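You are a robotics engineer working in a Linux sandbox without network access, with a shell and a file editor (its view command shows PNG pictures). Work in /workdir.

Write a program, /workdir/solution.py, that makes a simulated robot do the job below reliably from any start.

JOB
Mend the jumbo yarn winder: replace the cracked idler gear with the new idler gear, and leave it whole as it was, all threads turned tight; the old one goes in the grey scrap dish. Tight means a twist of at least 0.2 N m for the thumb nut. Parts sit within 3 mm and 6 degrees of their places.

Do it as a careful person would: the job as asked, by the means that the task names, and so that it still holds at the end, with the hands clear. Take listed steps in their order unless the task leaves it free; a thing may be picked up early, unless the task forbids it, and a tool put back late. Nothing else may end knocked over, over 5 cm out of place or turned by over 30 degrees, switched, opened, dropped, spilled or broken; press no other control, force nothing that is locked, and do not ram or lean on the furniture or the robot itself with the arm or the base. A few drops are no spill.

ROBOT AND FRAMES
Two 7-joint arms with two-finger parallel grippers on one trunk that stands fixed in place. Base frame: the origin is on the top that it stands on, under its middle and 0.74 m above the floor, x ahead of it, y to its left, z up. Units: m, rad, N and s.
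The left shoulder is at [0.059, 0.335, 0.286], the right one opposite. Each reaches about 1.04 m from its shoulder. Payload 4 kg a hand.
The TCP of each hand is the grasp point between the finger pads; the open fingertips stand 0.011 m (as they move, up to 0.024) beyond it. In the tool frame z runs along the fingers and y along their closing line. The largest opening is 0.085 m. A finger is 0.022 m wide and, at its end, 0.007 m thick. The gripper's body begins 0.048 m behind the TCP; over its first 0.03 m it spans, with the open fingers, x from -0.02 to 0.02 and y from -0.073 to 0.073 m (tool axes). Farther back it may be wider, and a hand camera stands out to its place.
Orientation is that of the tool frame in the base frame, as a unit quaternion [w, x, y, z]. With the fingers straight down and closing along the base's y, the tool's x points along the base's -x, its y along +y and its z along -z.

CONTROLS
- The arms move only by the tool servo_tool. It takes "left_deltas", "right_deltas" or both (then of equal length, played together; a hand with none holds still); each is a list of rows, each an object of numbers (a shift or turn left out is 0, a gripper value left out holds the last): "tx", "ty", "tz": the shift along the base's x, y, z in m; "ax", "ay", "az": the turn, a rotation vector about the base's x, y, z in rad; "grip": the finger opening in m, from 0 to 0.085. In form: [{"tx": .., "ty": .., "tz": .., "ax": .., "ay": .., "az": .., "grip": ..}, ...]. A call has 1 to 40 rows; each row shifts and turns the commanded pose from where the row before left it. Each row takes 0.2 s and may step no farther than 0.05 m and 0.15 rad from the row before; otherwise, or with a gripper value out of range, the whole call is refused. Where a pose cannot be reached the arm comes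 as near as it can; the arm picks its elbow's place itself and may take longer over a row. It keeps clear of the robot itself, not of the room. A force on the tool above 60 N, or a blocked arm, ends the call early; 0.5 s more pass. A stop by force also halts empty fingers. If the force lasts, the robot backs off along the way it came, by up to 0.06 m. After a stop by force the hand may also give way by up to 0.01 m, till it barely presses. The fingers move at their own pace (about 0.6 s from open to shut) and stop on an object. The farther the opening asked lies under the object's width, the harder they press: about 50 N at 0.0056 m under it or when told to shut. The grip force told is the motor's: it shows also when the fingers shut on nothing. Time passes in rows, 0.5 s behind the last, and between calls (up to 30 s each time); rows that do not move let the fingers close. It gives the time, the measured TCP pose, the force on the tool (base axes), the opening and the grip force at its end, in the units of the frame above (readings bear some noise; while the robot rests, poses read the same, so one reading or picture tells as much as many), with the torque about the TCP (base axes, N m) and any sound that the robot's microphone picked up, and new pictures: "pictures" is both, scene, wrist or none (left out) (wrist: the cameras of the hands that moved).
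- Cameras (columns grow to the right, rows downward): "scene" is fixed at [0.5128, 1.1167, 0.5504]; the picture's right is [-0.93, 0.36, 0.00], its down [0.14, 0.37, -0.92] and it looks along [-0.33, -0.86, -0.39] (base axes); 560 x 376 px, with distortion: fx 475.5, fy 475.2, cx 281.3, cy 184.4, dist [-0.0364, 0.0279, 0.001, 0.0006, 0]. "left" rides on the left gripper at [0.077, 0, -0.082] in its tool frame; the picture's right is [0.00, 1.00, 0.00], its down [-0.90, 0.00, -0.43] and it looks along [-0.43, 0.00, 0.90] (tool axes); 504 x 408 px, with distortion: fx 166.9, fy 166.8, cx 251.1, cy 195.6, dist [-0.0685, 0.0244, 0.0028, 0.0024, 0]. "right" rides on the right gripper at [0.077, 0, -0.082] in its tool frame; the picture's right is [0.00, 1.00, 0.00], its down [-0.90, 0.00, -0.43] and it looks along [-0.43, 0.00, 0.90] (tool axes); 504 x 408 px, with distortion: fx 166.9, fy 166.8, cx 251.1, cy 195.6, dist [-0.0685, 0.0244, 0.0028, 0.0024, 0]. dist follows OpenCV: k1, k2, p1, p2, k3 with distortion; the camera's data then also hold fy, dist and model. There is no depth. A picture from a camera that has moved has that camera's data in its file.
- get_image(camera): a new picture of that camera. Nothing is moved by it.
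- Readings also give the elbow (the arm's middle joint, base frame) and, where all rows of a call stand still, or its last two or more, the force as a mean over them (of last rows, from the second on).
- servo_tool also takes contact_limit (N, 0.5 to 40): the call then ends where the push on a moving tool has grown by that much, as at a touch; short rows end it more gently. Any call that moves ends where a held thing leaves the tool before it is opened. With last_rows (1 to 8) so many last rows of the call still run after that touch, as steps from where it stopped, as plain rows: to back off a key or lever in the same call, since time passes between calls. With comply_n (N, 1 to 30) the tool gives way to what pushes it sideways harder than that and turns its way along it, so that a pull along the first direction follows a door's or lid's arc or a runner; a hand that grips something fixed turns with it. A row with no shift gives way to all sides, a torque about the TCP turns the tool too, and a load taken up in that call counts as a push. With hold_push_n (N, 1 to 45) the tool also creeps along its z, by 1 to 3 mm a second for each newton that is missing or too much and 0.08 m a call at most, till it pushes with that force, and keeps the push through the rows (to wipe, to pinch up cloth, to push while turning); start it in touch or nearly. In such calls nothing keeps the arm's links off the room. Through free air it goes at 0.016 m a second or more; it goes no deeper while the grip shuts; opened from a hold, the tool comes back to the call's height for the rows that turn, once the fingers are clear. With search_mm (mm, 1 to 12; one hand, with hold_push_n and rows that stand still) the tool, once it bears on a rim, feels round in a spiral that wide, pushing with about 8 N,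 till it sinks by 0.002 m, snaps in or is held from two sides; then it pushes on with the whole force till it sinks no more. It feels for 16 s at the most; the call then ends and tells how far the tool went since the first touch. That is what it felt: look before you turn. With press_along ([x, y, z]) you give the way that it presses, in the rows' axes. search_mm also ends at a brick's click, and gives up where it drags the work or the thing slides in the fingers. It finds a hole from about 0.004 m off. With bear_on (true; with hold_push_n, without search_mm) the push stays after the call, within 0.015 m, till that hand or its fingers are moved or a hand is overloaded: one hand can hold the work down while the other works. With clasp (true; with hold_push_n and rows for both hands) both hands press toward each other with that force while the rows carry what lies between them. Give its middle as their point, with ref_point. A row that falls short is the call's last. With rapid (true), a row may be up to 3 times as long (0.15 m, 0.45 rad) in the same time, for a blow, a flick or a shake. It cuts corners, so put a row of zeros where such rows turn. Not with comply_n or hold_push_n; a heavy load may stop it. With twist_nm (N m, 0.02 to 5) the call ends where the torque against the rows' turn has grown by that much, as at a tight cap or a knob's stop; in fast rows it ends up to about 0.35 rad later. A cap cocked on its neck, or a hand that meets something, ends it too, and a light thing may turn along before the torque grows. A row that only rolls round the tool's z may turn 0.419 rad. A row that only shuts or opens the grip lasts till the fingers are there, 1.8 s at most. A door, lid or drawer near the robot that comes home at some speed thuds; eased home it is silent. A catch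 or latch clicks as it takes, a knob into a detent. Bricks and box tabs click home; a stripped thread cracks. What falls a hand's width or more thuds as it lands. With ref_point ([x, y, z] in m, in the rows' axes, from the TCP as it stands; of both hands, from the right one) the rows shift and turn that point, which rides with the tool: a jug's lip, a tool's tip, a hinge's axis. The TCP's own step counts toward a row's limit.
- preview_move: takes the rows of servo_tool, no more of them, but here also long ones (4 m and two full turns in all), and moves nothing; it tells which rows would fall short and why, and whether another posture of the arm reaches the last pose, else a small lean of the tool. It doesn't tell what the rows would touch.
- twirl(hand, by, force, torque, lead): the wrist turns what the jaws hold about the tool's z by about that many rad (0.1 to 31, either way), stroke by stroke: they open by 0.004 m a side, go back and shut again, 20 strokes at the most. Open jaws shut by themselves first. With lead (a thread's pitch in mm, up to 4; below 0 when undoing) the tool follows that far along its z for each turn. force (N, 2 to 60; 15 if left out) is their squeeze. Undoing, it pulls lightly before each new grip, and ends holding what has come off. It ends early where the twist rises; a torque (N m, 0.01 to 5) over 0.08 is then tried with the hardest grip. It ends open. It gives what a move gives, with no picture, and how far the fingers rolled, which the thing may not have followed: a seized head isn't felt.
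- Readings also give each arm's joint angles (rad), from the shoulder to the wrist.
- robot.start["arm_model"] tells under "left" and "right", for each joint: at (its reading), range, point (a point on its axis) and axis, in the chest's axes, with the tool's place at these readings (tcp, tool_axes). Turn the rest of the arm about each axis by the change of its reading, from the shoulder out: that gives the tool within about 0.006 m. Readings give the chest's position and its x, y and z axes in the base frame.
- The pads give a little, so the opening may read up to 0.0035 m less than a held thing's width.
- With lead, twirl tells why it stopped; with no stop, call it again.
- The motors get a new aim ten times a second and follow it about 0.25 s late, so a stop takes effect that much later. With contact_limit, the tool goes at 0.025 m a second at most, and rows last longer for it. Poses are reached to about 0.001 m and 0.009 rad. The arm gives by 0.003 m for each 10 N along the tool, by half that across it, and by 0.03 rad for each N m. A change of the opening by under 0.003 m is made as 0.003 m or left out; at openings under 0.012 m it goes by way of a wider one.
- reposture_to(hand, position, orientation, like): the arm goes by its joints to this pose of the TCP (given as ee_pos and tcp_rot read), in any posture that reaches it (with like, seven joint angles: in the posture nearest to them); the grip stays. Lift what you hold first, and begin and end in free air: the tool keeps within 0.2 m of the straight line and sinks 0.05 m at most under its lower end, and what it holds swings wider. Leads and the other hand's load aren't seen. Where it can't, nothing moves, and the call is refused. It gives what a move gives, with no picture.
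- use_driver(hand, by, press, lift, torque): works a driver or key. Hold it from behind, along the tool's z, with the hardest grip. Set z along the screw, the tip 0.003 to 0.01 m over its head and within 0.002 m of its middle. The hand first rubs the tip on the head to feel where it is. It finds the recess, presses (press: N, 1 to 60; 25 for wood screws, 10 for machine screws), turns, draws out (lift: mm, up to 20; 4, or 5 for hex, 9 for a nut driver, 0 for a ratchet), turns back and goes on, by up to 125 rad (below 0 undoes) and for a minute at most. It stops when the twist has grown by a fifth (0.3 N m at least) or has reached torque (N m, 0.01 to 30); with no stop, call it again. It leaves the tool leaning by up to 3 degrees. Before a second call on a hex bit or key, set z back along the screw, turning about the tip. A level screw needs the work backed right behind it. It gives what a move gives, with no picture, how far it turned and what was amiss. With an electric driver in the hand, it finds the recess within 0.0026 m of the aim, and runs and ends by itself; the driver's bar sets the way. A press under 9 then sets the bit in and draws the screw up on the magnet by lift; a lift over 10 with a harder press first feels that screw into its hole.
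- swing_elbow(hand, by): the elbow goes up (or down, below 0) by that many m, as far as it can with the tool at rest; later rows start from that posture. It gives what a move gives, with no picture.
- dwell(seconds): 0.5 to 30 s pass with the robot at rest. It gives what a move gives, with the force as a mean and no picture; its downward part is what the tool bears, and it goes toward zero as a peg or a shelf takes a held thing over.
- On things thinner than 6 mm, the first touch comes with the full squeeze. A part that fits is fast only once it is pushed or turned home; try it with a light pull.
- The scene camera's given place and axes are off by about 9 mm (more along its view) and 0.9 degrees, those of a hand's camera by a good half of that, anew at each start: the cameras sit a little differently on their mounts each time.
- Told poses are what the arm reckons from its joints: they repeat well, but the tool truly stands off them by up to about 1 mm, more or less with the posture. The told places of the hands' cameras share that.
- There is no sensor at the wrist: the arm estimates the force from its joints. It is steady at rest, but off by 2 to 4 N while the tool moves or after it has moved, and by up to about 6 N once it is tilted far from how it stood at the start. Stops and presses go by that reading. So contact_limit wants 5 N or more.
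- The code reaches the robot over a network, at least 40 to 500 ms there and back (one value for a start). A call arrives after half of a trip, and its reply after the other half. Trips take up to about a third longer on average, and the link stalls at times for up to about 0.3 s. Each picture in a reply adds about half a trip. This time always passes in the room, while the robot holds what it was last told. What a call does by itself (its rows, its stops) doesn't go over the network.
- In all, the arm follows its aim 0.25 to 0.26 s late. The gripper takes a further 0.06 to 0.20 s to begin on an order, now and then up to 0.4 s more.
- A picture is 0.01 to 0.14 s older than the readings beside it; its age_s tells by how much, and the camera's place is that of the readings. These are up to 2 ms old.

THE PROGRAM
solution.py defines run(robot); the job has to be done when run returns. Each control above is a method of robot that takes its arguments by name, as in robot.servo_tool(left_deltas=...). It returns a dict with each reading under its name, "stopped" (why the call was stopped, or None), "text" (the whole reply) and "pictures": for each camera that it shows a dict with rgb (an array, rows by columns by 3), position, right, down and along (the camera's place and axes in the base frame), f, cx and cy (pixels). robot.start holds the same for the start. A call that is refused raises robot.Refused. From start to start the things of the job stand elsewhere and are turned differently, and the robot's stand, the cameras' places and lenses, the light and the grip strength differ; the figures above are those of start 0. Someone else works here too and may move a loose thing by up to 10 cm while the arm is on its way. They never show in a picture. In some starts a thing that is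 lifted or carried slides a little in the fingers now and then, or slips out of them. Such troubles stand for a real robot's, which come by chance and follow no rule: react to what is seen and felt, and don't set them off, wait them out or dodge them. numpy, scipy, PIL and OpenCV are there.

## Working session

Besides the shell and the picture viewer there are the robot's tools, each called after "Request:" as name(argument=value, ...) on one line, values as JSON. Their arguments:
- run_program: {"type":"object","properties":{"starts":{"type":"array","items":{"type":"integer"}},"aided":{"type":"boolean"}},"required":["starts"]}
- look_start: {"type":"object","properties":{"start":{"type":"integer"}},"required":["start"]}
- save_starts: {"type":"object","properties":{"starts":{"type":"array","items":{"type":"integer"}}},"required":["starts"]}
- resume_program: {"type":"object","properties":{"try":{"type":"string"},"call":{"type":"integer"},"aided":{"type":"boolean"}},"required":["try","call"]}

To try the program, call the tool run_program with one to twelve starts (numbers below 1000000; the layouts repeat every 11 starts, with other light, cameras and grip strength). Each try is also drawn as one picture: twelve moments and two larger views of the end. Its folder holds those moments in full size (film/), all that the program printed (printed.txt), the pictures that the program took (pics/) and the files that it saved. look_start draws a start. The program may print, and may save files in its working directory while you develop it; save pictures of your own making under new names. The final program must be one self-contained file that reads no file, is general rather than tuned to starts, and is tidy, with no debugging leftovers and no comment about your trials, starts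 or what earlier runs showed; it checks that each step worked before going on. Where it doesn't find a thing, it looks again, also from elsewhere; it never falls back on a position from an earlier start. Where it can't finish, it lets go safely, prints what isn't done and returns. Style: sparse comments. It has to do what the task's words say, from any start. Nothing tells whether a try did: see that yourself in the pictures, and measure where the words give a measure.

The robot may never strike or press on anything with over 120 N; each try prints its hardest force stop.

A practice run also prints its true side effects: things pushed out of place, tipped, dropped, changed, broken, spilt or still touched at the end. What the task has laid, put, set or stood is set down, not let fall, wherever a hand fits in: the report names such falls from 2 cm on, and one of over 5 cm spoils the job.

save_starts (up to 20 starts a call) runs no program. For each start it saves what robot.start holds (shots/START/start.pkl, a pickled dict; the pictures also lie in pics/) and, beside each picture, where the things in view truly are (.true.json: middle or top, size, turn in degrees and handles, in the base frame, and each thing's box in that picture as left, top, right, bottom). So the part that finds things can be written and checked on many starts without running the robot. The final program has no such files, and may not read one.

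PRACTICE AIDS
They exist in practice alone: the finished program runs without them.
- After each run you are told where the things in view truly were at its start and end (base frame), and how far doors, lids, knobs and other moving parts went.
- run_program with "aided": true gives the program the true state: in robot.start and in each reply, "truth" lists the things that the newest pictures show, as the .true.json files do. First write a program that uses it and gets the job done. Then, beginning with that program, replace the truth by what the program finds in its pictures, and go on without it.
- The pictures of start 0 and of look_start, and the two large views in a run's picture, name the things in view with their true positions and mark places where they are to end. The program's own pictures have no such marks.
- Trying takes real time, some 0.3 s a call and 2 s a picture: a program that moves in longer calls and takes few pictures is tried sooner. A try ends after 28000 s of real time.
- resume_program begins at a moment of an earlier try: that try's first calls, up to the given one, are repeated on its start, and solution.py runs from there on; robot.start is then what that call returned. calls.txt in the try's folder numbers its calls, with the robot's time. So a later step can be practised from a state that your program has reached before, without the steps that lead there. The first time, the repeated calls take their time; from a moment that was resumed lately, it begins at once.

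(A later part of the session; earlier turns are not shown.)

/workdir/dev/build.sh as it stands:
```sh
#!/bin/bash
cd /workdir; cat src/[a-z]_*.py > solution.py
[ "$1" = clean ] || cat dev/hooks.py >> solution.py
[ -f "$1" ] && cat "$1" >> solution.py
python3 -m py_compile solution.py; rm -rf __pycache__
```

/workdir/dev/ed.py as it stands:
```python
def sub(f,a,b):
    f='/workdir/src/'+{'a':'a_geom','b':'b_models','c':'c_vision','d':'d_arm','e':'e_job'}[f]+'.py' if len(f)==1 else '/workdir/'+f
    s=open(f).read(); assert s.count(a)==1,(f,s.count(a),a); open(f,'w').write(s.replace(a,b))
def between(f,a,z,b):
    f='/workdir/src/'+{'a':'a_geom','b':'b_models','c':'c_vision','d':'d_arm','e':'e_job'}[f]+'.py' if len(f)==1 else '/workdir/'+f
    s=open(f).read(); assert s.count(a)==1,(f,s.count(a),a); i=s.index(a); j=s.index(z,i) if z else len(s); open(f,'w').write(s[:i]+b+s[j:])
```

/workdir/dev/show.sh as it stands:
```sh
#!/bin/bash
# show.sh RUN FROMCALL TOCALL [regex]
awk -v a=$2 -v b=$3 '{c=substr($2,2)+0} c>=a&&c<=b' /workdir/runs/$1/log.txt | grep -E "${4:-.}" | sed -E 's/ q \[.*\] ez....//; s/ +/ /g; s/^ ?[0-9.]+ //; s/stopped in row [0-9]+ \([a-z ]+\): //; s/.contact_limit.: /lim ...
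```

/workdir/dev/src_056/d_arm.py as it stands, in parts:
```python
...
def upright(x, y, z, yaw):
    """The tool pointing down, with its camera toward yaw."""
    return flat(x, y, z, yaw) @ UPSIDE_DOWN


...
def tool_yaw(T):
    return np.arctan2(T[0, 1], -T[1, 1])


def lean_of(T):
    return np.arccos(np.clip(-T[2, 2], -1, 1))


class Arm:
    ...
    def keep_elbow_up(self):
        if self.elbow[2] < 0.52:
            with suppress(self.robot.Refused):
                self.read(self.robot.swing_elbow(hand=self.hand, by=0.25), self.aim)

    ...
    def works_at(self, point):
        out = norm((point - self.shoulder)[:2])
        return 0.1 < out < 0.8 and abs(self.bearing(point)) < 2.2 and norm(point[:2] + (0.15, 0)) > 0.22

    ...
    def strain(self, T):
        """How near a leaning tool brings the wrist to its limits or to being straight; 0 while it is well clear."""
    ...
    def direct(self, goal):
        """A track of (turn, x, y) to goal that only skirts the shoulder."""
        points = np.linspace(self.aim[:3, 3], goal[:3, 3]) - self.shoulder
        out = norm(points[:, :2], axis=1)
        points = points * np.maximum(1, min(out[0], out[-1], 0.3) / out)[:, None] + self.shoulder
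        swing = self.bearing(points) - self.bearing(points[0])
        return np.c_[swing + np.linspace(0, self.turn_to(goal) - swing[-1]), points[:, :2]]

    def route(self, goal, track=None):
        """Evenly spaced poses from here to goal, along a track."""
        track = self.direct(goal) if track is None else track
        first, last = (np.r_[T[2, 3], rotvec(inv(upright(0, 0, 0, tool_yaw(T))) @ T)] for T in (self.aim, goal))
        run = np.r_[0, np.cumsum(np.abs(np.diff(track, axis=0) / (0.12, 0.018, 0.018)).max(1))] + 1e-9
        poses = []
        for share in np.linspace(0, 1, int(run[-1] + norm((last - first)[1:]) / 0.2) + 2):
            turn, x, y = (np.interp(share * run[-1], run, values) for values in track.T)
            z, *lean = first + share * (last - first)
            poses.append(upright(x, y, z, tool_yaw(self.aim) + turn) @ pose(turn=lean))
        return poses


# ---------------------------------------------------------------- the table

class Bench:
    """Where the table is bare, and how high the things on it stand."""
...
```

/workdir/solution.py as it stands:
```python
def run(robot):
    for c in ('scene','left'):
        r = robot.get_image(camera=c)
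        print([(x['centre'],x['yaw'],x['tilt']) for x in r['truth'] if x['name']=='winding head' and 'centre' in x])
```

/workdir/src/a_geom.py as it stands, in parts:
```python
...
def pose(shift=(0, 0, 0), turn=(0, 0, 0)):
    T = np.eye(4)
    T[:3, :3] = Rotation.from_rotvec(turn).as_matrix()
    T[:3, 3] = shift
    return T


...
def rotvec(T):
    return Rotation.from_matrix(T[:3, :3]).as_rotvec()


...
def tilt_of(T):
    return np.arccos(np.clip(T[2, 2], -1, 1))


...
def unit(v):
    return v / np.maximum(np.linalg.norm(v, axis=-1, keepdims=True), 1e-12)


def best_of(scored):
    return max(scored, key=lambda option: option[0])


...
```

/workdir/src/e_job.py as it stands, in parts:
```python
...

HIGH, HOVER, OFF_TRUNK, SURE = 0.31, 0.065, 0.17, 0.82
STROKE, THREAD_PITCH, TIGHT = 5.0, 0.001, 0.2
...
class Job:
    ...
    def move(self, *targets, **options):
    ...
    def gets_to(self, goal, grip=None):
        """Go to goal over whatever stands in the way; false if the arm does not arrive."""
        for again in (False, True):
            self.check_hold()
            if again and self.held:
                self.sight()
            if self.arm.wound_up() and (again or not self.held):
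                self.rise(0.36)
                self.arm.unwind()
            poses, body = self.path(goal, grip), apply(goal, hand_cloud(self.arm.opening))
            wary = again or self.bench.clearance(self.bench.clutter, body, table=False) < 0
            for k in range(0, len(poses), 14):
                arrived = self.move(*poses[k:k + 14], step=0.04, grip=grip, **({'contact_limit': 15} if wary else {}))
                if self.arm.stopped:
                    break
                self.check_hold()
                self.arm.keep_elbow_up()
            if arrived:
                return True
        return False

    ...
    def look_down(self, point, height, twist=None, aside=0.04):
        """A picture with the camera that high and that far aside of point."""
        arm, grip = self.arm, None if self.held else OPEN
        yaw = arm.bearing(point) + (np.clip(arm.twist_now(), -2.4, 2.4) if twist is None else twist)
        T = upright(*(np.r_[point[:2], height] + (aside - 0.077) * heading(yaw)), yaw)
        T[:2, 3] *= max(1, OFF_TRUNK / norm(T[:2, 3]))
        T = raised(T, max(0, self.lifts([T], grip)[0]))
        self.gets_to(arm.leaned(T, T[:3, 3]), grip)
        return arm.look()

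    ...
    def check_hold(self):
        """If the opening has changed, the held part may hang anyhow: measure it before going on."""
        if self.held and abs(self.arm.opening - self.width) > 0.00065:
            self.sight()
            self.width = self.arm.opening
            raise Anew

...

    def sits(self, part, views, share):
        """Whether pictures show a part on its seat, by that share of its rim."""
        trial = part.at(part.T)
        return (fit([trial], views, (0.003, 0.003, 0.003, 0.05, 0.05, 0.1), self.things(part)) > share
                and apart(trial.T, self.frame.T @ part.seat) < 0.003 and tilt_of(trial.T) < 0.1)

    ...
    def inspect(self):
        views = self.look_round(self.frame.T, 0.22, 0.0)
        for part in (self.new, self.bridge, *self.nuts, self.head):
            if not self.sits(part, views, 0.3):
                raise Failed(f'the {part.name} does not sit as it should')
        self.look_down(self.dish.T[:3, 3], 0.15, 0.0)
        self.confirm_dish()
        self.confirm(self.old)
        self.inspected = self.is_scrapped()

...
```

```bash
cd /workdir && cat > dev/_e.py <<'E'
from ed import *
sub('d','return 0.1 < out < 0.8','return 0.06 < out < 0.8')
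between('d','    def route(','''

# ---------------------------------------------------------------- the table''','''    def route(self, goal, track=None):
        """Evenly spaced poses from here to goal, along a track; the lean changes where the wrist is least strained."""
        track = self.direct(goal) if track is None else track
        first, last = (rotvec(inv(upright(0, 0, 0, tool_yaw(T))) @ T) for T in (self.aim, goal))
        run = np.r_[0, np.cumsum(np.abs(np.diff(track, axis=0) / (0.12, 0.018, 0.018)).max(1))] + 1e-9
        shares, options = np.linspace(0, 1, int(run[-1] + norm(last - first) / 0.2) + 2), []
        turns, xs, ys = (np.interp(shares * run[-1], run, values) for values in track.T)
        heights = np.interp(shares, (0, 1), (self.aim[2, 3], goal[2, 3]))
        for early, late in product((1, 5), repeat=2):
            poses = [upright(*place) @ pose(turn=first * (1 - share) ** early + last * share ** late)
                     for share, *place in zip(shares, xs, ys, heights, tool_yaw(self.aim) + turns)]
            options.append((-sum(min(self.strain(T), 1) for T in poses) - 0.1 * (early + late), poses))
        return best_of(options)[1]
''')
between('e','''            for k in range(0, len(poses), 14):''','''            if arrived:''','''            count = 14 if all(self.arm.strain(T) < 0.2 or lean_of(T) < 0.1 for T in poses) else 4
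            for k in range(0, len(poses), count):
                arrived = self.move(*poses[k:k + count], step=0.04, grip=grip, **WARY if wary else {})
                stopped = self.arm.stopped
                self.arm.keep_elbow_up()
                if stopped:
                    break
                self.check_hold()
''')
sub('e','''        T[:2, 3] *= max(1, OFF_TRUNK / norm(T[:2, 3]))
''','''        for column, room in (((0, 0), 0.17), (arm.shoulder[:2], 0.14)):
            T[:2, 3] += unit(T[:2, 3] - column) * max(0, room - norm(T[:2, 3] - column))
''')
sub('e','HIGH, HOVER, OFF_TRUNK, SURE = 0.31, 0.065, 0.17, 0.82',"HIGH, HOVER, SURE, WARY = 0.31, 0.065, 0.82, {'contact_limit': 15}")
sub('e','''    def sits(self, part, views, share):
        """Whether pictures show a part on its seat, by that share of its rim."""''','''    def sits(self, part, views, share, within=0.003):
        """Whether pictures show a part on its seat, by that share of its rim."""''')
sub('e','self.frame.T @ part.seat) < 0.003 and tilt_of(trial.T) < 0.1)','self.frame.T @ part.seat) < within and tilt_of(trial.T) < 0.1)')
sub('e','self.sits(part, views, 0.3)','self.sits(part, views, 0.3, 0.005)')
E
dev/py dev/_e.py; grep -n OFF_TRUNK src/*; grep '# step' runs/063_start327/log.txt | tail -2;  dev/py dev/resume.py 063_start327 8
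```

```text
 398.7 c187   # step 7 call 187
 421.9 c200   # step 8 call 200
resume 063_start327 call 200
```

Request:
resume_program(try="063_start327", call=200, aided=true)

```text
start 327: the program ran to its end; ended at 1183 s after 350 calls; force stops 0; side effects: none; picture: runs/066_start327/film.png
truly, at the start (base frame, m): crank wheel middle [0.22, 0.45, 0.054], turned 90.0 degrees; spindle gear middle [0.22, 0.583, 0.05], turned 108.0 degrees; idler gear middle [0.165, 0.276, 0.014], turned -75.0 degrees; gear bridge middle [0.22, 0.561, 0.055], turned 90.0 degrees; winding head middle [0.22, 0.584, 0.125], turned 108.0 degrees; axle cap middle [0.22, 0.45, 0.051], turned 90.0 degrees; thumb nut middle [0.27, 0.537, 0.068], turned 90.0 degrees; thumb nut middle [0.17, 0.537, 0.068], turned 90.0 degrees; cracked idler gear middle [0.218, 0.537, 0.035], turned 90.0 degrees; grey scrap dish top [0.22, 0.16, 0.003], turned 90.0 degrees; grey scrap dish middle [0.22, 0.16, 0.011], turned 90.0 degrees; folded orange t-shirt middle [0.204, -0.143, 0.052], turned 90.0 degrees; folded orange t-shirt middle [0.202, -0.15, 0.031], turned 91.0 degrees; folded orange t-shirt middle [0.214, -0.144, 0.01], turned 89.0 degrees
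truly, at the end (base frame, m): crank wheel middle [0.22, 0.45, 0.054], turned 90.0 degrees; spindle gear middle [0.22, 0.583, 0.05], turned 107.0 degrees; idler gear middle [0.22, 0.536, 0.035], turned -132.0 degrees; gear bridge middle [0.22, 0.561, 0.055], turned 90.0 degrees; winding head middle [0.22, 0.584, 0.125], turned 107.0 degrees; axle cap middle [0.22, 0.45, 0.051], turned 90.0 degrees; thumb nut middle [0.27, 0.537, 0.068], turned -142.0 degrees; thumb nut middle [0.17, 0.537, 0.068], turned -151.0 degrees; cracked idler gear middle [0.219, 0.162, 0.018], turned 77.0 degrees; grey scrap dish top [0.22, 0.16, 0.003], turned 90.0 degrees; grey scrap dish middle [0.22, 0.16, 0.011], turned 90.0 degrees; folded orange t-shirt middle [0.204, -0.143, 0.052], turned 90.0 degrees; folded orange t-shirt middle [0.202, -0.15, 0.031], turned 91.0 degrees; folded orange t-shirt middle [0.214, -0.144, 0.01], turned 89.0 degrees
t 1182.0 looks 63
```

```bash
cd /workdir && dev/py dev/rec2.py runs/066*; W=170 dev/show.sh 066_start327 200 330 'plan|!!|short|swing|make_way|free_spot|# carry|OFF' | head -50; dev/py dev/resume.py 063_start312 22
```

```text
== 066_start327 c236!! fetch Anew() | 
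  c271 SLIP (74.1 771.6 35.8 y-6.0 t0.2) | c272!! ease Anew() | 
  c310 SLIP (73.2 719.6 99.4 y-6.0 t0.4) | c311!! gets_to Anew()
c228 > plan_grasp new gear [] 
c228 < plan_grasp [(-13.8 0.0 42.9 y180.0 t28.0),0.0236] 
c236 !! fetch Anew()
c236 !! fit_gear Anew()
c236 > free_spot new gear (-0.1 0.1 -1.4 y0.0 t0.0) 0.02927 [] 
c236 < free_spot (300.0 284.8 -1.4 y100.7 t0.0) 
c236 # carry new gear len 392 top 291 rows 17
c239 # OFF new gear held [-0. -2.6 -0.2] tool [ 2.4 0.5 -1. ] tilt 9 believed 0 v11
c247 > plan_grasp new gear [] 
c247 < plan_grasp [(0.0 0.0 41.0 y180.0 t0.0),0.0236] 
c255 # carry new gear len 328 top 90 rows 27
c263 > plan_grasp gear bridge [] 
c263 < plan_grasp [(31.0 0.0 25.5 y180.0 t0.0),0.03] 
c272 !! ease Anew()
c272 !! comes_free Anew()
c272 !! pick Anew()
c272 !! fetch Anew()
c272 !! fit_bridge Anew()
c300 > plan_grasp gear bridge [] 
c300 < plan_grasp [(31.0 0.0 25.5 y180.0 t0.0),0.03] 
c309 # carry gear bridge len 439 top 91 rows 29
c311 !! gets_to Anew()
c311 !! insert Anew()
c311 !! fit_bridge Anew()
resume 063_start312 call 500
```

Request:
resume_program(try="063_start312", call=500, aided=true)

```text
start 312: the program ran to its end; ended at 1447 s after 140 calls; force stops 4, the hardest at 72 N; side effects: jw head on the floor; picture: runs/067_start312/film.png
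truly, at the start (base frame, m): crank wheel middle [0.22, 0.45, 0.054], turned 90.0 degrees; spindle gear middle [0.22, 0.583, 0.05], turned 108.0 degrees; idler gear middle [0.352, 0.373, 0.014], turned 50.0 degrees; gear bridge middle [0.22, 0.561, 0.055], turned 90.0 degrees; winding head middle [0.22, 0.584, 0.125], turned 108.0 degrees; axle cap middle [0.22, 0.45, 0.051], turned 90.0 degrees; thumb nut middle [0.27, 0.537, 0.068], turned 90.0 degrees; thumb nut middle [0.17, 0.537, 0.068], turned 90.0 degrees; cracked idler gear middle [0.218, 0.537, 0.035], turned 90.0 degrees; grey scrap dish top [0.274, 0.214, 0.003], turned -145.0 degrees
truly, at the end (base frame, m): 
Stopped because the winding head was not found. Not done: find the part that got away; put back the winding head; check the result
t 1441.8 looks 44
```

```bash
cd /workdir && ls runs | tail -5 && dev/py dev/rec2.py runs/067* ; W=200 dev/show.sh 067_start312 500 560 | head -150
```

```text
063_start37
064_start312
065_start312
066_start327
067_start312
== 067_start312 plan L16 P56 W32 >0 | slid | c520!! confirm Anew() | c639!! locate Failed('the winding head was not found')
c500 > attempt put_aside winding head 
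c500 # step 22 call 500
c500 > put_aside winding head 
c500 > pick winding head 
c500 > plan_grasp winding head [] 
c500 > plan_rescue winding head [] 
c500 < plan_rescue [(18.8 1.5 82.9 y-169.2 t55.5),0.032] 
c500 # plan lean 16 pitch 56 width 32 land 0 strain 0.0
c500 < plan_grasp [(18.8 1.5 82.9 y-169.2 t55.5),0.032] 
c500 > gets_to (21.0 535.0 139.7 y129.0 t15.8) 0.046 
c500 > check_hold 
c501 . servo 16 (20.9 534.6 139.3 y129.1 t15.6) w46.4 g0 F [1.0, 1.7, 2.2] Tz 0.02 stops so far: 9, the hardest at 72 N
c501 > check_hold 
c501 < gets_to True 
c501 > confirm winding head 
c502 look 0 (20.8 534.0 139.7 y129.1 t15.6)
c502 > is_there winding head [v0] 
c502 fit winding head [v0] (54.3 474.9 24.7 y-50.0 t66.6) -> (54.4 474.5 24.7 y-50.1 t66.6) share 1.00 
c502 < is_there True 
c502 > keep_track v0 winding head 
c503 . servo 1 (21.4 534.8 114.9 y129.2 t15.6) w46.4 g0 F [1.1, 0.7, 2.4] Tz -0.01 stops so far: 9, the hardest at 72 N
c503 > ease (21.2 534.7 74.7 y128.9 t15.8) 
c504 . servo 11 {lim8} (20.9 534.3 75.2 y129.2 t15.5) w46.4 g0 F [0.6, 0.9, 1.9] Tz 0.01 stops so far: 9, the hardest at 72 N
c504 < ease 0.0007328 
c505 . servo 1 (20.8 534.4 75.4 y129.2 t15.6) w32.7 g42 F [0.3, 0.7, 2.3] Tz -0.01 stops so far: 9, the hardest at 72 N
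c505 > take_hold winding head (-57.7 -1.1 62.4 y-172.0 t55.5) 
c506 look 1 (21.0 534.3 75.5 y129.1 t15.6)
c506 fit winding head [v1] (54.2 474.4 25.1 y-50.0 t66.3) -> (54.6 474.3 25.1 y-50.0 t66.3) share 0.72 
c506 > comes_free winding head 
c506 > ease (21.1 534.6 85.0 y129.0 t15.7) 0.003 20 
c507 . servo 4 {lim20} (21.3 534.3 85.7 y129.2 t15.4) w32.7 g43 F [1.2, 0.9, -1.0] Tz -0.1 stops so far: 9, the hardest at 72 N
c507 < ease 0.0008035 
c507 < comes_free True 
c507 < pick (18.8 1.5 82.9 y-169.2 t55.5) 
c507 > park 
c507 > free_spot winding head (-3.7 0.1 -0.5 y0.0 t0.0) 0.04886 [] 
c507 < free_spot (272.8 757.6 -0.5 y140.8 t0.0) 
c507 > gets_to (257.5 768.4 102.6 y-28.3 t55.5) 
c507 > check_hold 
c507 # carry winding head len 468 top 37 rows 45
c508 . servo 14 (55.9 702.8 88.4 y111.5 t11.2) w32.7 g42 F [0.2, 2.0, -0.2] Tz 0.02 stops so far: 9, the hardest at 72 N
c508 > check_hold 
c509 . servo 14 (172.8 774.8 94.3 y41.2 t4.9) w32.3 g43 F [-0.2, 1.1, 0.7] Tz 0.04 stops so far: 9, the hardest at 72 N
c509 > check_hold 
c510 . servo 15 (257.8 768.7 110.7 y-22.5 t49.2) w32.3 g43 F [0.2, 0.7, -1.2] Tz -0.18 stops so far: 9, the hardest at 72 N
c511 . swing 0 {'by': 0.25} (258.2 769.1 110.9 y-22.5 t49.1) w32.3 g42 F [1.9, 0.1, 0.2] Tz -0.14 left hand out of reach, approached as far as the arm can: row 1 | stops so far: 9, the hardest at 72 N
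c511 > check_hold 
c512 . servo 4 (257.9 768.4 102.9 y-28.0 t55.3) w32.3 g43 F [1.0, 0.2, 0.5] Tz -0.12 stops so far: 9, the hardest at 72 N
c513 . swing 0 {'by': 0.25} (258.0 768.3 102.5 y-28.1 t55.2) w32.3 g42 F [0.9, 0.1, 0.4] Tz -0.12 left hand out of reach, approached as far as the arm can: row 1 | stops so far: 9, the hardest at 72 N
c513 > check_hold 
c513 < gets_to True 
c513 > sight 
c514 look 2 (257.9 768.6 102.5 y-28.0 t55.1)
c514 fit winding head [v2] (272.7 758.2 19.2 y141.1 t0.4) -> (273.1 758.1 19.8 y141.1 t0.4) share 0.11 
c514 search 289 0.55 (252.1 768.0 21.1 y139.9 t18.4)
c514 fit winding head [v2] (252.1 768.0 21.1 y139.9 t18.4) -> (253.0 767.4 20.2 y139.9 t18.0) share 0.94 
c514 < sight v2 hold [-69.7 0.3 44.1][ 17.1887 -68.7549 -17.1887]
c514 # slid
c514 > set_down (255.1 770.9 78.9 y-28.3 t73.1) 
c515 . servo 3 (254.4 772.0 98.7 y-28.6 t73.3) w32.3 g43 F [1.2, -0.9, 1.3] Tz 0.13 stops so far: 9, the hardest at 72 N
c515 > ease (255.1 770.9 70.9 y-28.3 t73.1) 0.002 6 
c516 . servo 14 {lim6} (255.0 771.3 84.1 y-28.4 t73.2) w32.3 g42 F [2.0, 1.0, 4.4] Tz -0.29 stops so far: 9, the hardest at 72 N | the force on the tool changed by as much as was asked; the commanded 
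c516 < ease 0.01321 
c516 > ease (255.1 770.9 70.9 y-28.3 t73.1) 0.002 8 
c517 . servo 7 {lim8} (254.8 771.5 84.1 y-28.5 t73.5) w32.3 g43 F [1.3, 1.0, 3.7] Tz -0.22 stops so far: 9, the hardest at 72 N | the force on the tool changed by as much as was asked; the commanded p
c517 < ease 0.01322 
c517 > let_go 
c518 . servo 1 (254.8 771.5 84.1 y-28.5 t73.0) w44.5 g0 F [2.0, 0.7, 3.7] Tz -0.18 stops so far: 9, the hardest at 72 N
c519 . servo 8 (254.6 771.4 149.0 y-28.6 t72.9) w44.5 g0 F [-0.3, -1.2, 0.6] Tz 0.03 heard: thud, thud | stops so far: 9, the hardest at 72 N
c519 > confirm winding head 
c520 look 3 (254.7 771.3 149.0 y-28.5 t72.9)
c520 > is_there winding head [v3] 
c520 fit winding head [v3] (273.0 758.1 0.0 y140.7 t0.0) -> (274.8 756.9 0.0 y140.7 t0.0) share 0.08 
c520 < is_there False 
c520 !! confirm Anew()
c520 !! park Anew()
c520 !! put_aside Anew()
c520 > attempt recover 
c520 # step 23 call 520
c520 > recover 
c520 > rise 0.25 
c521 . servo 8 (254.5 771.0 250.5 y-28.6 t72.9) w44.5 g0 F [1.5, 0.5, 0.6] Tz -0.24 stops so far: 9, the hardest at 72 N
c521 > is_on_seat winding head 
c521 < is_on_seat False 
c521 > locate winding head 
c521 > look_round (270.3 760.5 0.0 y0.0 t0.0) 0.25 0.04 0.08 
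c521 > look_down [0.2703 0.7605 0. ] 0.25 -2.35 0.08 
c521 > gets_to (271.2 757.7 250.0 y-71.3 t0.0) 0.085 
c521 > check_hold 
c522 . servo 14 (270.5 758.5 250.0 y-67.8 t5.6) w85.1 g0 F [1.6, 1.1, 0.0] Tz -0.09 stops so far: 9, the hardest at 72 N
c522 > check_hold 
c523 . servo 3 (271.8 756.6 250.1 y-71.3 t0.0) w85.1 g0 F [0.9, -0.1, 0.6] Tz 0.03 stops so far: 9, the hardest at 72 N
c523 > check_hold 
c523 < gets_to True 
c524 look 4 (271.8 756.9 250.1 y-71.3 t0.1)
c524 < look_down v4 
c524 > look_down [0.2303 0.7605 0. ] 0.25 -0.8 0.08 
c524 > gets_to (233.0 761.6 250.0 y22.0 t0.0) 0.085 
c524 > check_hold 
c525 . servo 14 (239.2 760.6 250.1 y8.8 t0.2) w85.1 g0 F [2.0, -0.1, 0.5] Tz 0.03 stops so far: 9, the hardest at 72 N
c525 > check_hold 
c526 . servo 4 (233.8 761.2 249.9 y22.3 t0.2) w85.1 g0 F [1.5, 1.3, 1.2] Tz 0.04 stops so far: 9, the hardest at 72 N
c526 > check_hold 
c526 < gets_to True 
c527 look 5 (233.7 761.5 249.8 y22.2 t0.1)
c527 < look_down v5 
c527 > look_down [0.3103 0.7605 0. ] 0.25 0.8 0.08 
c527 > gets_to (309.5 763.4 250.0 y105.1 t0.0) 0.085 
c527 > check_hold 
c528 . servo 14 (303.9 762.7 249.7 y98.8 t0.2) w85.1 g0 F [0.3, 0.2, -0.3] Tz 0.05 stops so far: 9, the hardest at 72 N
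c528 > check_hold 
c529 . servo 3 (309.7 762.9 249.6 y105.2 t0.2) w85.1 g0 F [2.2, 0.9, 0.7] Tz 0.06 stops so far: 9, the hardest at 72 N
c529 > check_hold 
c529 < gets_to True 
c530 look 6 (309.4 762.9 249.6 y105.1 t0.1)
c530 < look_down v6 
c530 > look_down [0.2703 0.7605 0. ] 0.25 2.35 0.08 
c530 > gets_to (267.4 759.6 250.0 y-162.0 t0.0) 0.085 
c530 > check_hold 
c531 . servo 14 (273.7 759.8 250.1 y-175.1 t0.2) w85.1 g0 F [2.8, 2.1, 1.0] Tz 0.11 stops so far: 9, the hardest at 72 N
c531 > check_hold 
c532 . servo 4 (267.7 758.6 250.0 y-162.1 t0.5) w85.1 g0 F [3.2, 3.4, 2.6] Tz 0.07 stops so far: 9, the hardest at 72 N
c532 > check_hold 
c532 < gets_to True 
c533 look 7 (268.0 758.3 249.8 y-162.2 t0.4)
c533 < look_down v7 
c533 < look_round [v4,v5,v6,v7] 
c533 # any_pose winding head [v4,v5,v6,v7] [0.2163 0.4605 0.04 ] 0.07 [0.2094 0.4566 0.041 ] tilt 102 
c533 # any_pose winding head [v4,v5,v6,v7] [-0.0297 0.6214 0.085 ] 0.24 [-0.0719 0.637 0.0643] tilt 119 
c533 # any_pose winding head [v4,v5,v6,v7] [0.3772 0.4605 0.085 ] 0.30 [0.3726 0.4287 0.0457] tilt 119 
c533 # any_pose winding head [v4,v5,v6,v7] [0.1217 0.7255 0.01 ] -0.18 [0.1783 0.67 0.0329] tilt 110 
c533 # any_pose winding head [v4,v5,v6,v7] [0.2703 0.7605 0.05 ] -0.03 [0.2733 0.6421 0.0389] tilt 101 
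c533 > look_round (420.3 760.5 0.0 y0.0 t0.0) 0.31 0.04 0.08 
c533 > look_down [0.4203 0.7605 0. ] 0.31 2.35 0.08 
c533 > gets_to (417.3 760.3 310.0 y-175.8 t0.0) 0.085 
c533 > check_hold 
c534 . servo 13 (416.9 759.9 310.4 y-175.9 t0.1) w85.1 g0 F [0.8, 1.6, 0.1] Tz -0.03 stops so far: 9, the hardest at 72 N
c534 > check_hold 
c534 < gets_to True 
c535 look 8 (416.8 759.7 310.2 y-175.9 t0.1)
c535 < look_down v8 
c535 > look_down [0.3803 0.7605 0. ] 0.31 0.8 0.08 
c535 > gets_to (379.8 763.5 310.0 y98.7 t0.0) 0.085 
c535 > check_hold 
c536 . servo 14 (382.3 763.4 310.1 y105.2 t0.2) w85.1 g0 F [4.0, 1.5, 0.2] Tz -0.05 stops so far: 9, the hardest at 72 N
c536 > check_hold 
c537 . servo 3 (378.9 763.3 310.1 y98.9 t0.2) w85.1 g0 F [2.8, 1.5, -0.7] Tz 0.07 stops so far: 9, the hardest at 72 N
c537 > check_hold 
c537 < gets_to True 
c538 look 9 (378.9 763.0 310.2 y98.9 t0.3)
```

```bash
cd /workdir && cat src/d_arm.py
```

```text
# ---------------------------------------------------------------- the arm

WRIST = np.array([0, 0, -0.3095])
UPPER_ARM, FOREARM, NEAREST, FARTHEST = 0.421, 0.314, 0.25, 0.715
OPEN = 0.085


def upright(x, y, z, yaw):
    """The tool pointing down, with its camera toward yaw."""
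    return flat(x, y, z, yaw) @ UPSIDE_DOWN


def raised(T, height):
    return pose(height * UP) @ T


def turned(T, turn, point):
    return pose(point, turn) @ pose(-np.asarray(point)) @ T


def tool_yaw(T):
    return np.arctan2(T[0, 1], -T[1, 1])


def lean_of(T):
    return np.arccos(np.clip(-T[2, 2], -1, 1))


class Arm:
    def __init__(self, robot, hand):
        self.robot, self.hand = robot, hand
        start, model = robot.start, robot.start['arm_model'][hand]
        self.shoulder = np.array(model['point'][1]) @ start['chest axes'] + start['chest position']
        self.roll_sign = -np.sign(np.dot(model['axis'][6], model['tool_axes'][2]))
        self.swing_sign = np.sign(model['axis'][0][2])
        self.mount = np.zeros(6)
        self.read(start)
        self.first_view = View(start['pictures'][hand], self.mount, [Thing('hand', gripper(self.opening), self.T)])
        self.camera_to_tool = inv(self.first_view.told) @ self.T

    def read(self, reply, aim=None):
        """Take in a reply. The commanded pose isn't told, so it is tracked from the rows and the readings."""
        turn = Rotation.from_quat(np.roll(reply[self.hand + '_tcp_rot'], -1)).as_rotvec()
        self.T = pose(reply[self.hand + '_ee_pos'], turn)
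        self.opening, self.squeeze = reply[self.hand + '_gripper_width'], reply[self.hand + '_grip_force']
        self.joints = np.array(reply[self.hand + '_joint angles'])
        self.elbow, self.torque = reply[self.hand + '_elbow'], reply[self.hand + '_wrist_torque'][2]
        self.stopped = reply.get('stopped')
        if aim is None or self.stopped or apart(self.T, aim) > 0.0015:
            self.aim, self.trust = self.T, 0.5
        else:
            off = inv(aim) @ self.T
            self.aim = aim @ pose(self.trust * off[:3, 3], self.trust * rotvec(off))
            self.trust = max(0.25, self.trust / (1 + self.trust))

    def move(self, *targets, step=0.03, turn=0.14, grip=None, **options):
        """Go straight through the target poses; false if the move was stopped or fell short."""
        rows, aims, at = [], [], self.aim
        for target in targets:
            shift, spin = target[:3, 3] - at[:3, 3], rotvec(target @ inv(at))
            count = int(max(1, np.ceil(norm(shift) / step), np.ceil(norm(spin) / turn)))
            for k in range(1, count + 1):
                rows.append(dict(zip(('tx', 'ty', 'tz', 'ax', 'ay', 'az'), (np.r_[shift, spin] / count).tolist())))
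                aims.append(turned(pose(shift * k / count) @ at, spin * k / count, at[:3, 3] + shift * k / count))
            at = target
        if grip is not None:
            rows[0]['grip'] = float(grip)
        for k in range(0, len(rows), 40):
            aim = aims[k:k + 40][-1]
            self.read(self.robot.servo_tool(**{self.hand + '_deltas': rows[k:k + 40]}, **options), aim)
            if self.stopped or apart(self.T, aim) > 0.01:
                return False
        return True

    def grip(self, opening):
        self.read(self.robot.servo_tool(**{self.hand + '_deltas': [{'grip': float(opening)}]}), self.aim)

    def roll(self, angle, advance=0.0, step=0.4, **options):
        """Turn about the tool's z, anticlockwise from above, and rise by advance."""
        count = int(np.ceil(abs(angle) / step))
        return self.move(*[self.aim @ flat(z=-advance * k / count, yaw=-angle * k / count)
                           for k in range(1, count + 1)], turn=0.41, **options)

    def rolling_torque(self):
        """The mean torque about the vertical while the tool rolls on clockwise."""
        torques = []
        for _ in range(6):
            self.roll(-0.06)
            torques.append(self.torque)
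        return np.mean(torques[1:])

    def wound_up(self):
        """Whether the shoulder or the wrist has flipped over, so that its joints stand the long way round."""
        first, _, third, _, fifth = np.abs(self.joints[:5])
        return first + third > 3.5 or first > 2.9 or fifth > 2.3

    def unwind(self):
        like = self.joints * (0, 0, 0, 1, 0, 1, 0)
        like[[0, 6]] = self.swing_sign * self.bearing(self.T[:3, 3]), self.roll_sign * self.twist(self.T)
        orientation = np.roll(Rotation.from_matrix(self.T[:3, :3]).as_quat(), 1)
        with suppress(self.robot.Refused):
            self.read(self.robot.reposture_to(hand=self.hand, position=self.T[:3, 3].tolist(),
                                              orientation=orientation.tolist(), like=like.tolist()))

    def keep_elbow_up(self):
        if self.elbow[2] < 0.52:
            with suppress(self.robot.Refused):
                self.read(self.robot.swing_elbow(hand=self.hand, by=0.25), self.aim)

    def look(self):
        view = View(self.robot.get_image(camera=self.hand)['pictures'][self.hand], self.mount)
        view.tool = view.told @ self.camera_to_tool
        view.blockers.append(Thing('hand', gripper(self.opening), view.tool))
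        return view

    def bearing(self, point):
        return np.arctan2(point[..., 1] - self.shoulder[1], point[..., 0] - self.shoulder[0])

    def twist(self, T):
        """How far the wrist is rolled from the middle of its range at that pose."""
        return wrap(tool_yaw(T) - self.bearing(T[:3, 3]))

    def twist_now(self):
        about = 1.2 * self.roll_sign * self.joints[6]
        return about + wrap(self.twist(self.aim) - about)

    def works_at(self, point):
        out = norm((point - self.shoulder)[:2])
        return 0.06 < out < 0.8 and abs(self.bearing(point)) < 2.2 and norm(point[:2] + (0.15, 0)) > 0.22

    def fold(self, wrists):
        """How far the wrist has to rise from these places for the arm to fold that far."""
        wrists = wrists - self.shoulder
        return np.sqrt(np.maximum(NEAREST ** 2 - norm(wrists[..., :2], axis=-1) ** 2, 0)) - wrists[..., 2]

    def reaches(self, T):
        return NEAREST <= norm(apply(T, WRIST) - self.shoulder) <= FARTHEST

    def strain(self, T):
        """How near a leaning tool brings the wrist to its limits or to being straight; 0 while it is well clear."""
        if not self.reaches(T):
            return np.inf
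        wrist = apply(T, WRIST)
        far = norm(wrist - self.shoulder)
        dip = (np.arccos((far ** 2 + FOREARM ** 2 - UPPER_ARM ** 2) / (2 * far * FOREARM))
               - np.arcsin((wrist - self.shoulder)[2] / far))
        forearm = upright(0, 0, 0, self.bearing(wrist) + np.pi) @ pose(turn=(0, dip - np.pi / 2, 0))
        swing, bend, roll = Rotation.from_matrix((inv(forearm) @ T @ flat(yaw=np.pi))[:3, :3]).as_euler('ZYZ')
        over = np.maximum([abs(swing) - 1.5, abs(bend - 1.15) - 0.65, abs(roll) - 2.5], 0)
        return 25 * lean_of(T) * (over ** 2).sum() + 20 * max(0, abs(self.twist(T)) - 2.65)

    def leaned(self, T, pivot):
        """T, leaned about pivot toward or away from the shoulder no more than it takes to be in reach."""
        axis = heading(self.bearing(pivot) + np.pi / 2)
        for angle in sorted(np.radians(np.arange(-45, 45, 0.5)), key=abs):
            if self.reaches(leaning := turned(T, angle * axis, pivot)):
                return leaning
        raise Failed('a place is out of reach')

    def turn_to(self, goal):
        """The tool's turn on the way to goal that keeps the wrist within its range."""
        return self.twist(goal) + self.bearing(goal[:3, 3]) - self.twist_now() - self.bearing(self.aim[:3, 3])

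    def direct(self, goal):
        """A track of (turn, x, y) to goal that only skirts the shoulder."""
        points = np.linspace(self.aim[:3, 3], goal[:3, 3]) - self.shoulder
        out = norm(points[:, :2], axis=1)
        points = points * np.maximum(1, min(out[0], out[-1], 0.3) / out)[:, None] + self.shoulder
        swing = self.bearing(points) - self.bearing(points[0])
        return np.c_[swing + np.linspace(0, self.turn_to(goal) - swing[-1]), points[:, :2]]

    def route(self, goal, track=None):
        """Evenly spaced poses from here to goal, along a track; the lean changes where the wrist is least strained."""
        track = self.direct(goal) if track is None else track
        first, last = (rotvec(inv(upright(0, 0, 0, tool_yaw(T))) @ T) for T in (self.aim, goal))
        run = np.r_[0, np.cumsum(np.abs(np.diff(track, axis=0) / (0.12, 0.018, 0.018)).max(1))] + 1e-9
        shares, options = np.linspace(0, 1, int(run[-1] + norm(last - first) / 0.2) + 2), []
        turns, xs, ys = (np.interp(shares * run[-1], run, values) for values in track.T)
        heights = np.interp(shares, (0, 1), (self.aim[2, 3], goal[2, 3]))
        for early, late in product((1, 5), repeat=2):
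            poses = [upright(*place) @ pose(turn=first * (1 - share) ** early + last * share ** late)
                     for share, *place in zip(shares, xs, ys, heights, tool_yaw(self.aim) + turns)]
            options.append((-sum(min(self.strain(T), 1) for T in poses) - 0.1 * (early + late), poses))
        return best_of(options)[1]


# ---------------------------------------------------------------- the table

class Bench:
    """Where the table is bare, and how high the things on it stand."""

    PITCH, CORNER, STEP, TALLEST = 0.005, np.array([-0.5, -1.1]), 0.02, 0.28

    def __init__(self, columns):
        self.grid = cells(self.CORNER[0], 1.2, self.CORNER[1], 1.1, self.PITCH)
        self.columns = np.any([norm((self.grid - column)[..., :2], axis=-1) < 0.05 for column in columns], 0)
        self.top = np.zeros(self.grid.shape[:2], bool)
        self.clutter = np.zeros(self.grid.shape[:2], np.float32)
        self.glare, self.trims = np.zeros(self.top.shape), 0
        self.see_through = np.zeros((round(self.TALLEST / self.STEP), *self.top.shape), int)

    def index(self, points, cell_map):
        size = np.array(cell_map.shape)
        k = (points[..., :2] - self.CORNER) / self.PITCH * size / self.top.shape
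        return tuple(np.moveaxis(np.clip(k.round().astype(int), 0, size - 1), -1, 0))

    def grown(self, cell_map, margin):
        size = 2 * round(margin / self.PITCH * len(cell_map) / len(self.top)) + 1
        return cv2.dilate(np.float32(cell_map), cv2.getStructuringElement(cv2.MORPH_ELLIPSE, (size, size)))

    def heights(self, things, zoom=1):
        tops = np.zeros(zoom * np.array(self.top.shape), np.float32)
        for thing in things:
            faces = np.split(thing.shape.planes @ inv(thing.T), thing.shape.first[1:])
            for (points, _), planes in zip(thing.shape.solids, faces):
                points, roofs = apply(thing.T, points), planes[planes[:, 2] > 0.3]
                rim = np.stack(self.index(points, tops), 1).astype(np.int32)
                window = np.zeros(np.ptp(rim, axis=0)[::-1] + 1, np.uint8)
                under = np.argwhere(cv2.fillConvexPoly(window, cv2.convexHull(rim - rim.min(0)), 1).T) + rim.min(0)
                levels = -((under * self.PITCH / zoom + self.CORNER) @ roofs[:, :2].T + roofs[:, 3]) / roofs[:, 2]
                k = tuple(under.T)
                tops[k] = np.maximum(tops[k], levels.min(1, initial=points[:, 2].max()))
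        return tops

    def survey(self, views, things):
        """What is neither table nor one of the things is clutter, as high as no picture sees the table through it.

        A patch of glare with no clutter next to it is taken to be flat."""
        for level, count in enumerate(self.see_through):
            count += (painted(views, 'table', self.grid + level * self.STEP * UP) > 0.5).sum(0)
        self.glare += np.nansum(painted(views, 'glare', self.grid) - 0.35, 0)
        known = self.grown(self.heights(things) > 0, 0.015) > 0
        bare = cv2.morphologyEx(np.uint8(self.see_through[0] >= 2), cv2.MORPH_OPEN, np.ones((3, 3))) > 0
        labels = cv2.connectedComponents(np.uint8(bare | known | (self.grown(self.glare > 0, 0.015) > 0)))[1]
        joined_up = (bare | known) & (labels == labels[self.index(things[0].T[:3, 3], labels)])
        rim = cv2.convexHull(np.argwhere(joined_up & bare)[:, ::-1].astype(np.int32))
        self.top = cv2.fillConvexPoly(np.zeros(bare.shape, np.uint8), rim, 1) > 0
        strange = cv2.morphologyEx(np.uint8(self.top & ~joined_up), cv2.MORPH_OPEN, np.ones((5, 5))) > 0
        self.clutter[:] = 0.01 * strange
        strange &= self.grown(cv2.erode(np.uint8(strange & (self.glare <= 0)), np.ones((5, 5))), 0.05) > 0
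        for level, count in enumerate(self.see_through[1:], 2):
            self.clutter[strange & (count == 0) | self.columns] = level * self.STEP

    def terrain(self, things, margin, zoom=1):
        clutter = np.kron(self.grown(self.clutter, max(margin, 0.015)), np.ones((zoom, zoom), np.float32))
        return np.maximum(self.grown(self.heights(things, zoom), margin), clutter)

    def clearance(self, terrain, points, table=True):
        below = terrain[self.index(points, terrain)]
        return np.min(points[:, 2] - below, where=table | (below > 0), initial=1.0)

    def is_top(self, point):
        return self.top[self.index(point, self.top)]

    def is_clear(self, point):
        return self.is_top(point) and not self.clutter[self.index(point, self.clutter)]

    def is_bare(self, view, spot, radius, others):
        """Whether a picture shows only table about a spot, however the light tints it."""
        near = self.grid[norm(self.grid - spot, axis=-1) < radius]
        return (painted([view], 'tinted', near[None], others) < 0.2).sum() < 20

    def trim(self):
        """Take some of the margin off the clutter; false if none is left."""
        self.trims += 1
        if self.trims <= 2:
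            self.clutter = -self.grown(-self.clutter, 0.015)
        return self.trims <= 2

    def room(self, blocked):
        return cv2.distanceTransform(np.uint8(~blocked), cv2.DIST_L2, 5) * self.PITCH


class Ways:
    """The best ways to carry a load from where it is: short, low over the table, and away from its edges."""

    PITCH, HALF = np.array([0.3, 0.015, 0.015]), np.array([18, 36, 36])  # in turn, x and y

    def __init__(self, arm, bench, things, load, hand):
        self.arm, self.start = arm, np.r_[0, arm.aim[:2, 3]]
        size = 2 * self.HALF + 1
        self.nodes = self.start + self.PITCH * (np.moveaxis(np.indices(size), 0, -1) - self.HALF)
        places, terrain = self.nodes[0][..., [1, 2, 0]] * (1, 1, 0), bench.terrain(things, 0.025)
        ground, edges = (cell_map[bench.index(places, cell_map)] for cell_map in (terrain, bench.room(~bench.top)))
        grounded = pose(-np.r_[self.start[1:], apply(arm.aim, load)[:, 2].min()]) @ arm.aim
        body, lifts, barred = apply(grounded, np.vstack([load, hand])), [], []
        for turn in self.nodes[:, 0, 0, 0]:
            points = apply(flat(yaw=turn), body[body[:, 2].argsort()])
            columns, lowest = np.unique((points[:, :2] / self.PITCH[1:]).round().astype(int), True, axis=0)
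            needs = [np.roll(ground, -column, (0, 1)) - z for column, z in zip(columns, points[lowest, 2])]
            wrists = places + apply(flat(yaw=turn) @ grounded, WRIST)
            twists = arm.twist_now() + turn + arm.bearing(arm.aim[:3, 3]) - arm.bearing(places)
            lifts.append(np.max(needs + [arm.fold(wrists)], 0))
            barred.append((np.abs(twists) > 2.75) | (norm(wrists - arm.shoulder, axis=-1) > FARTHEST))
        risks = (0.02 + np.array(lifts) + 0.5 * np.maximum(0.1 - edges, 0) + barred).ravel()
        index = np.arange(risks.size).reshape(size)
        steps = np.array([(1, 0, 0), (0, 1, 0), (0, 0, 1), (0, 1, 1), (0, 1, -1)])
        tails = np.tile(index[:-1, :-1, 1:-1].reshape(-1, 1), len(steps))
        heads = tails + steps @ (size[1] * size[2], size[2], 1)
        rows = norm(steps * (2, 0.75, 0.75), axis=1) + np.abs(risks[tails] - risks[heads]) / 0.04
        graph = csr_matrix(((rows * (risks[tails] + risks[heads]) / 2).ravel(), (tails.ravel(), heads.ravel())),
                           (risks.size,) * 2)
        self.prices, self.before = dijkstra(graph, False, risks.size // 2, return_predecessors=True)

    def node(self, turn, points):
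        cell = (np.stack(np.broadcast_arrays(turn, points[..., 0], points[..., 1]), -1) - self.start) / self.PITCH
        return np.ravel_multi_index(np.moveaxis(cell.round().astype(int) + self.HALF, -1, 0), 2 * self.HALF + 1, 'clip')

    def price(self, goal):
        return self.prices[self.node(self.arm.turn_to(goal), goal[:3, 3])]

    def track(self, goal):
        end = np.r_[self.arm.turn_to(goal), goal[:2, 3]]
        trail = [self.node(end[0], end[1:])]
        while self.before[trail[0]] >= 0:
            trail.insert(0, self.before[trail[0]])
        track = np.vstack([self.start, self.nodes.reshape(-1, 3)[trail[1:-1]], end])
        for _ in range(3):
            track[1:-1] = (track[:-2] + 2 * track[1:-1] + track[2:]) / 4
        return track
```

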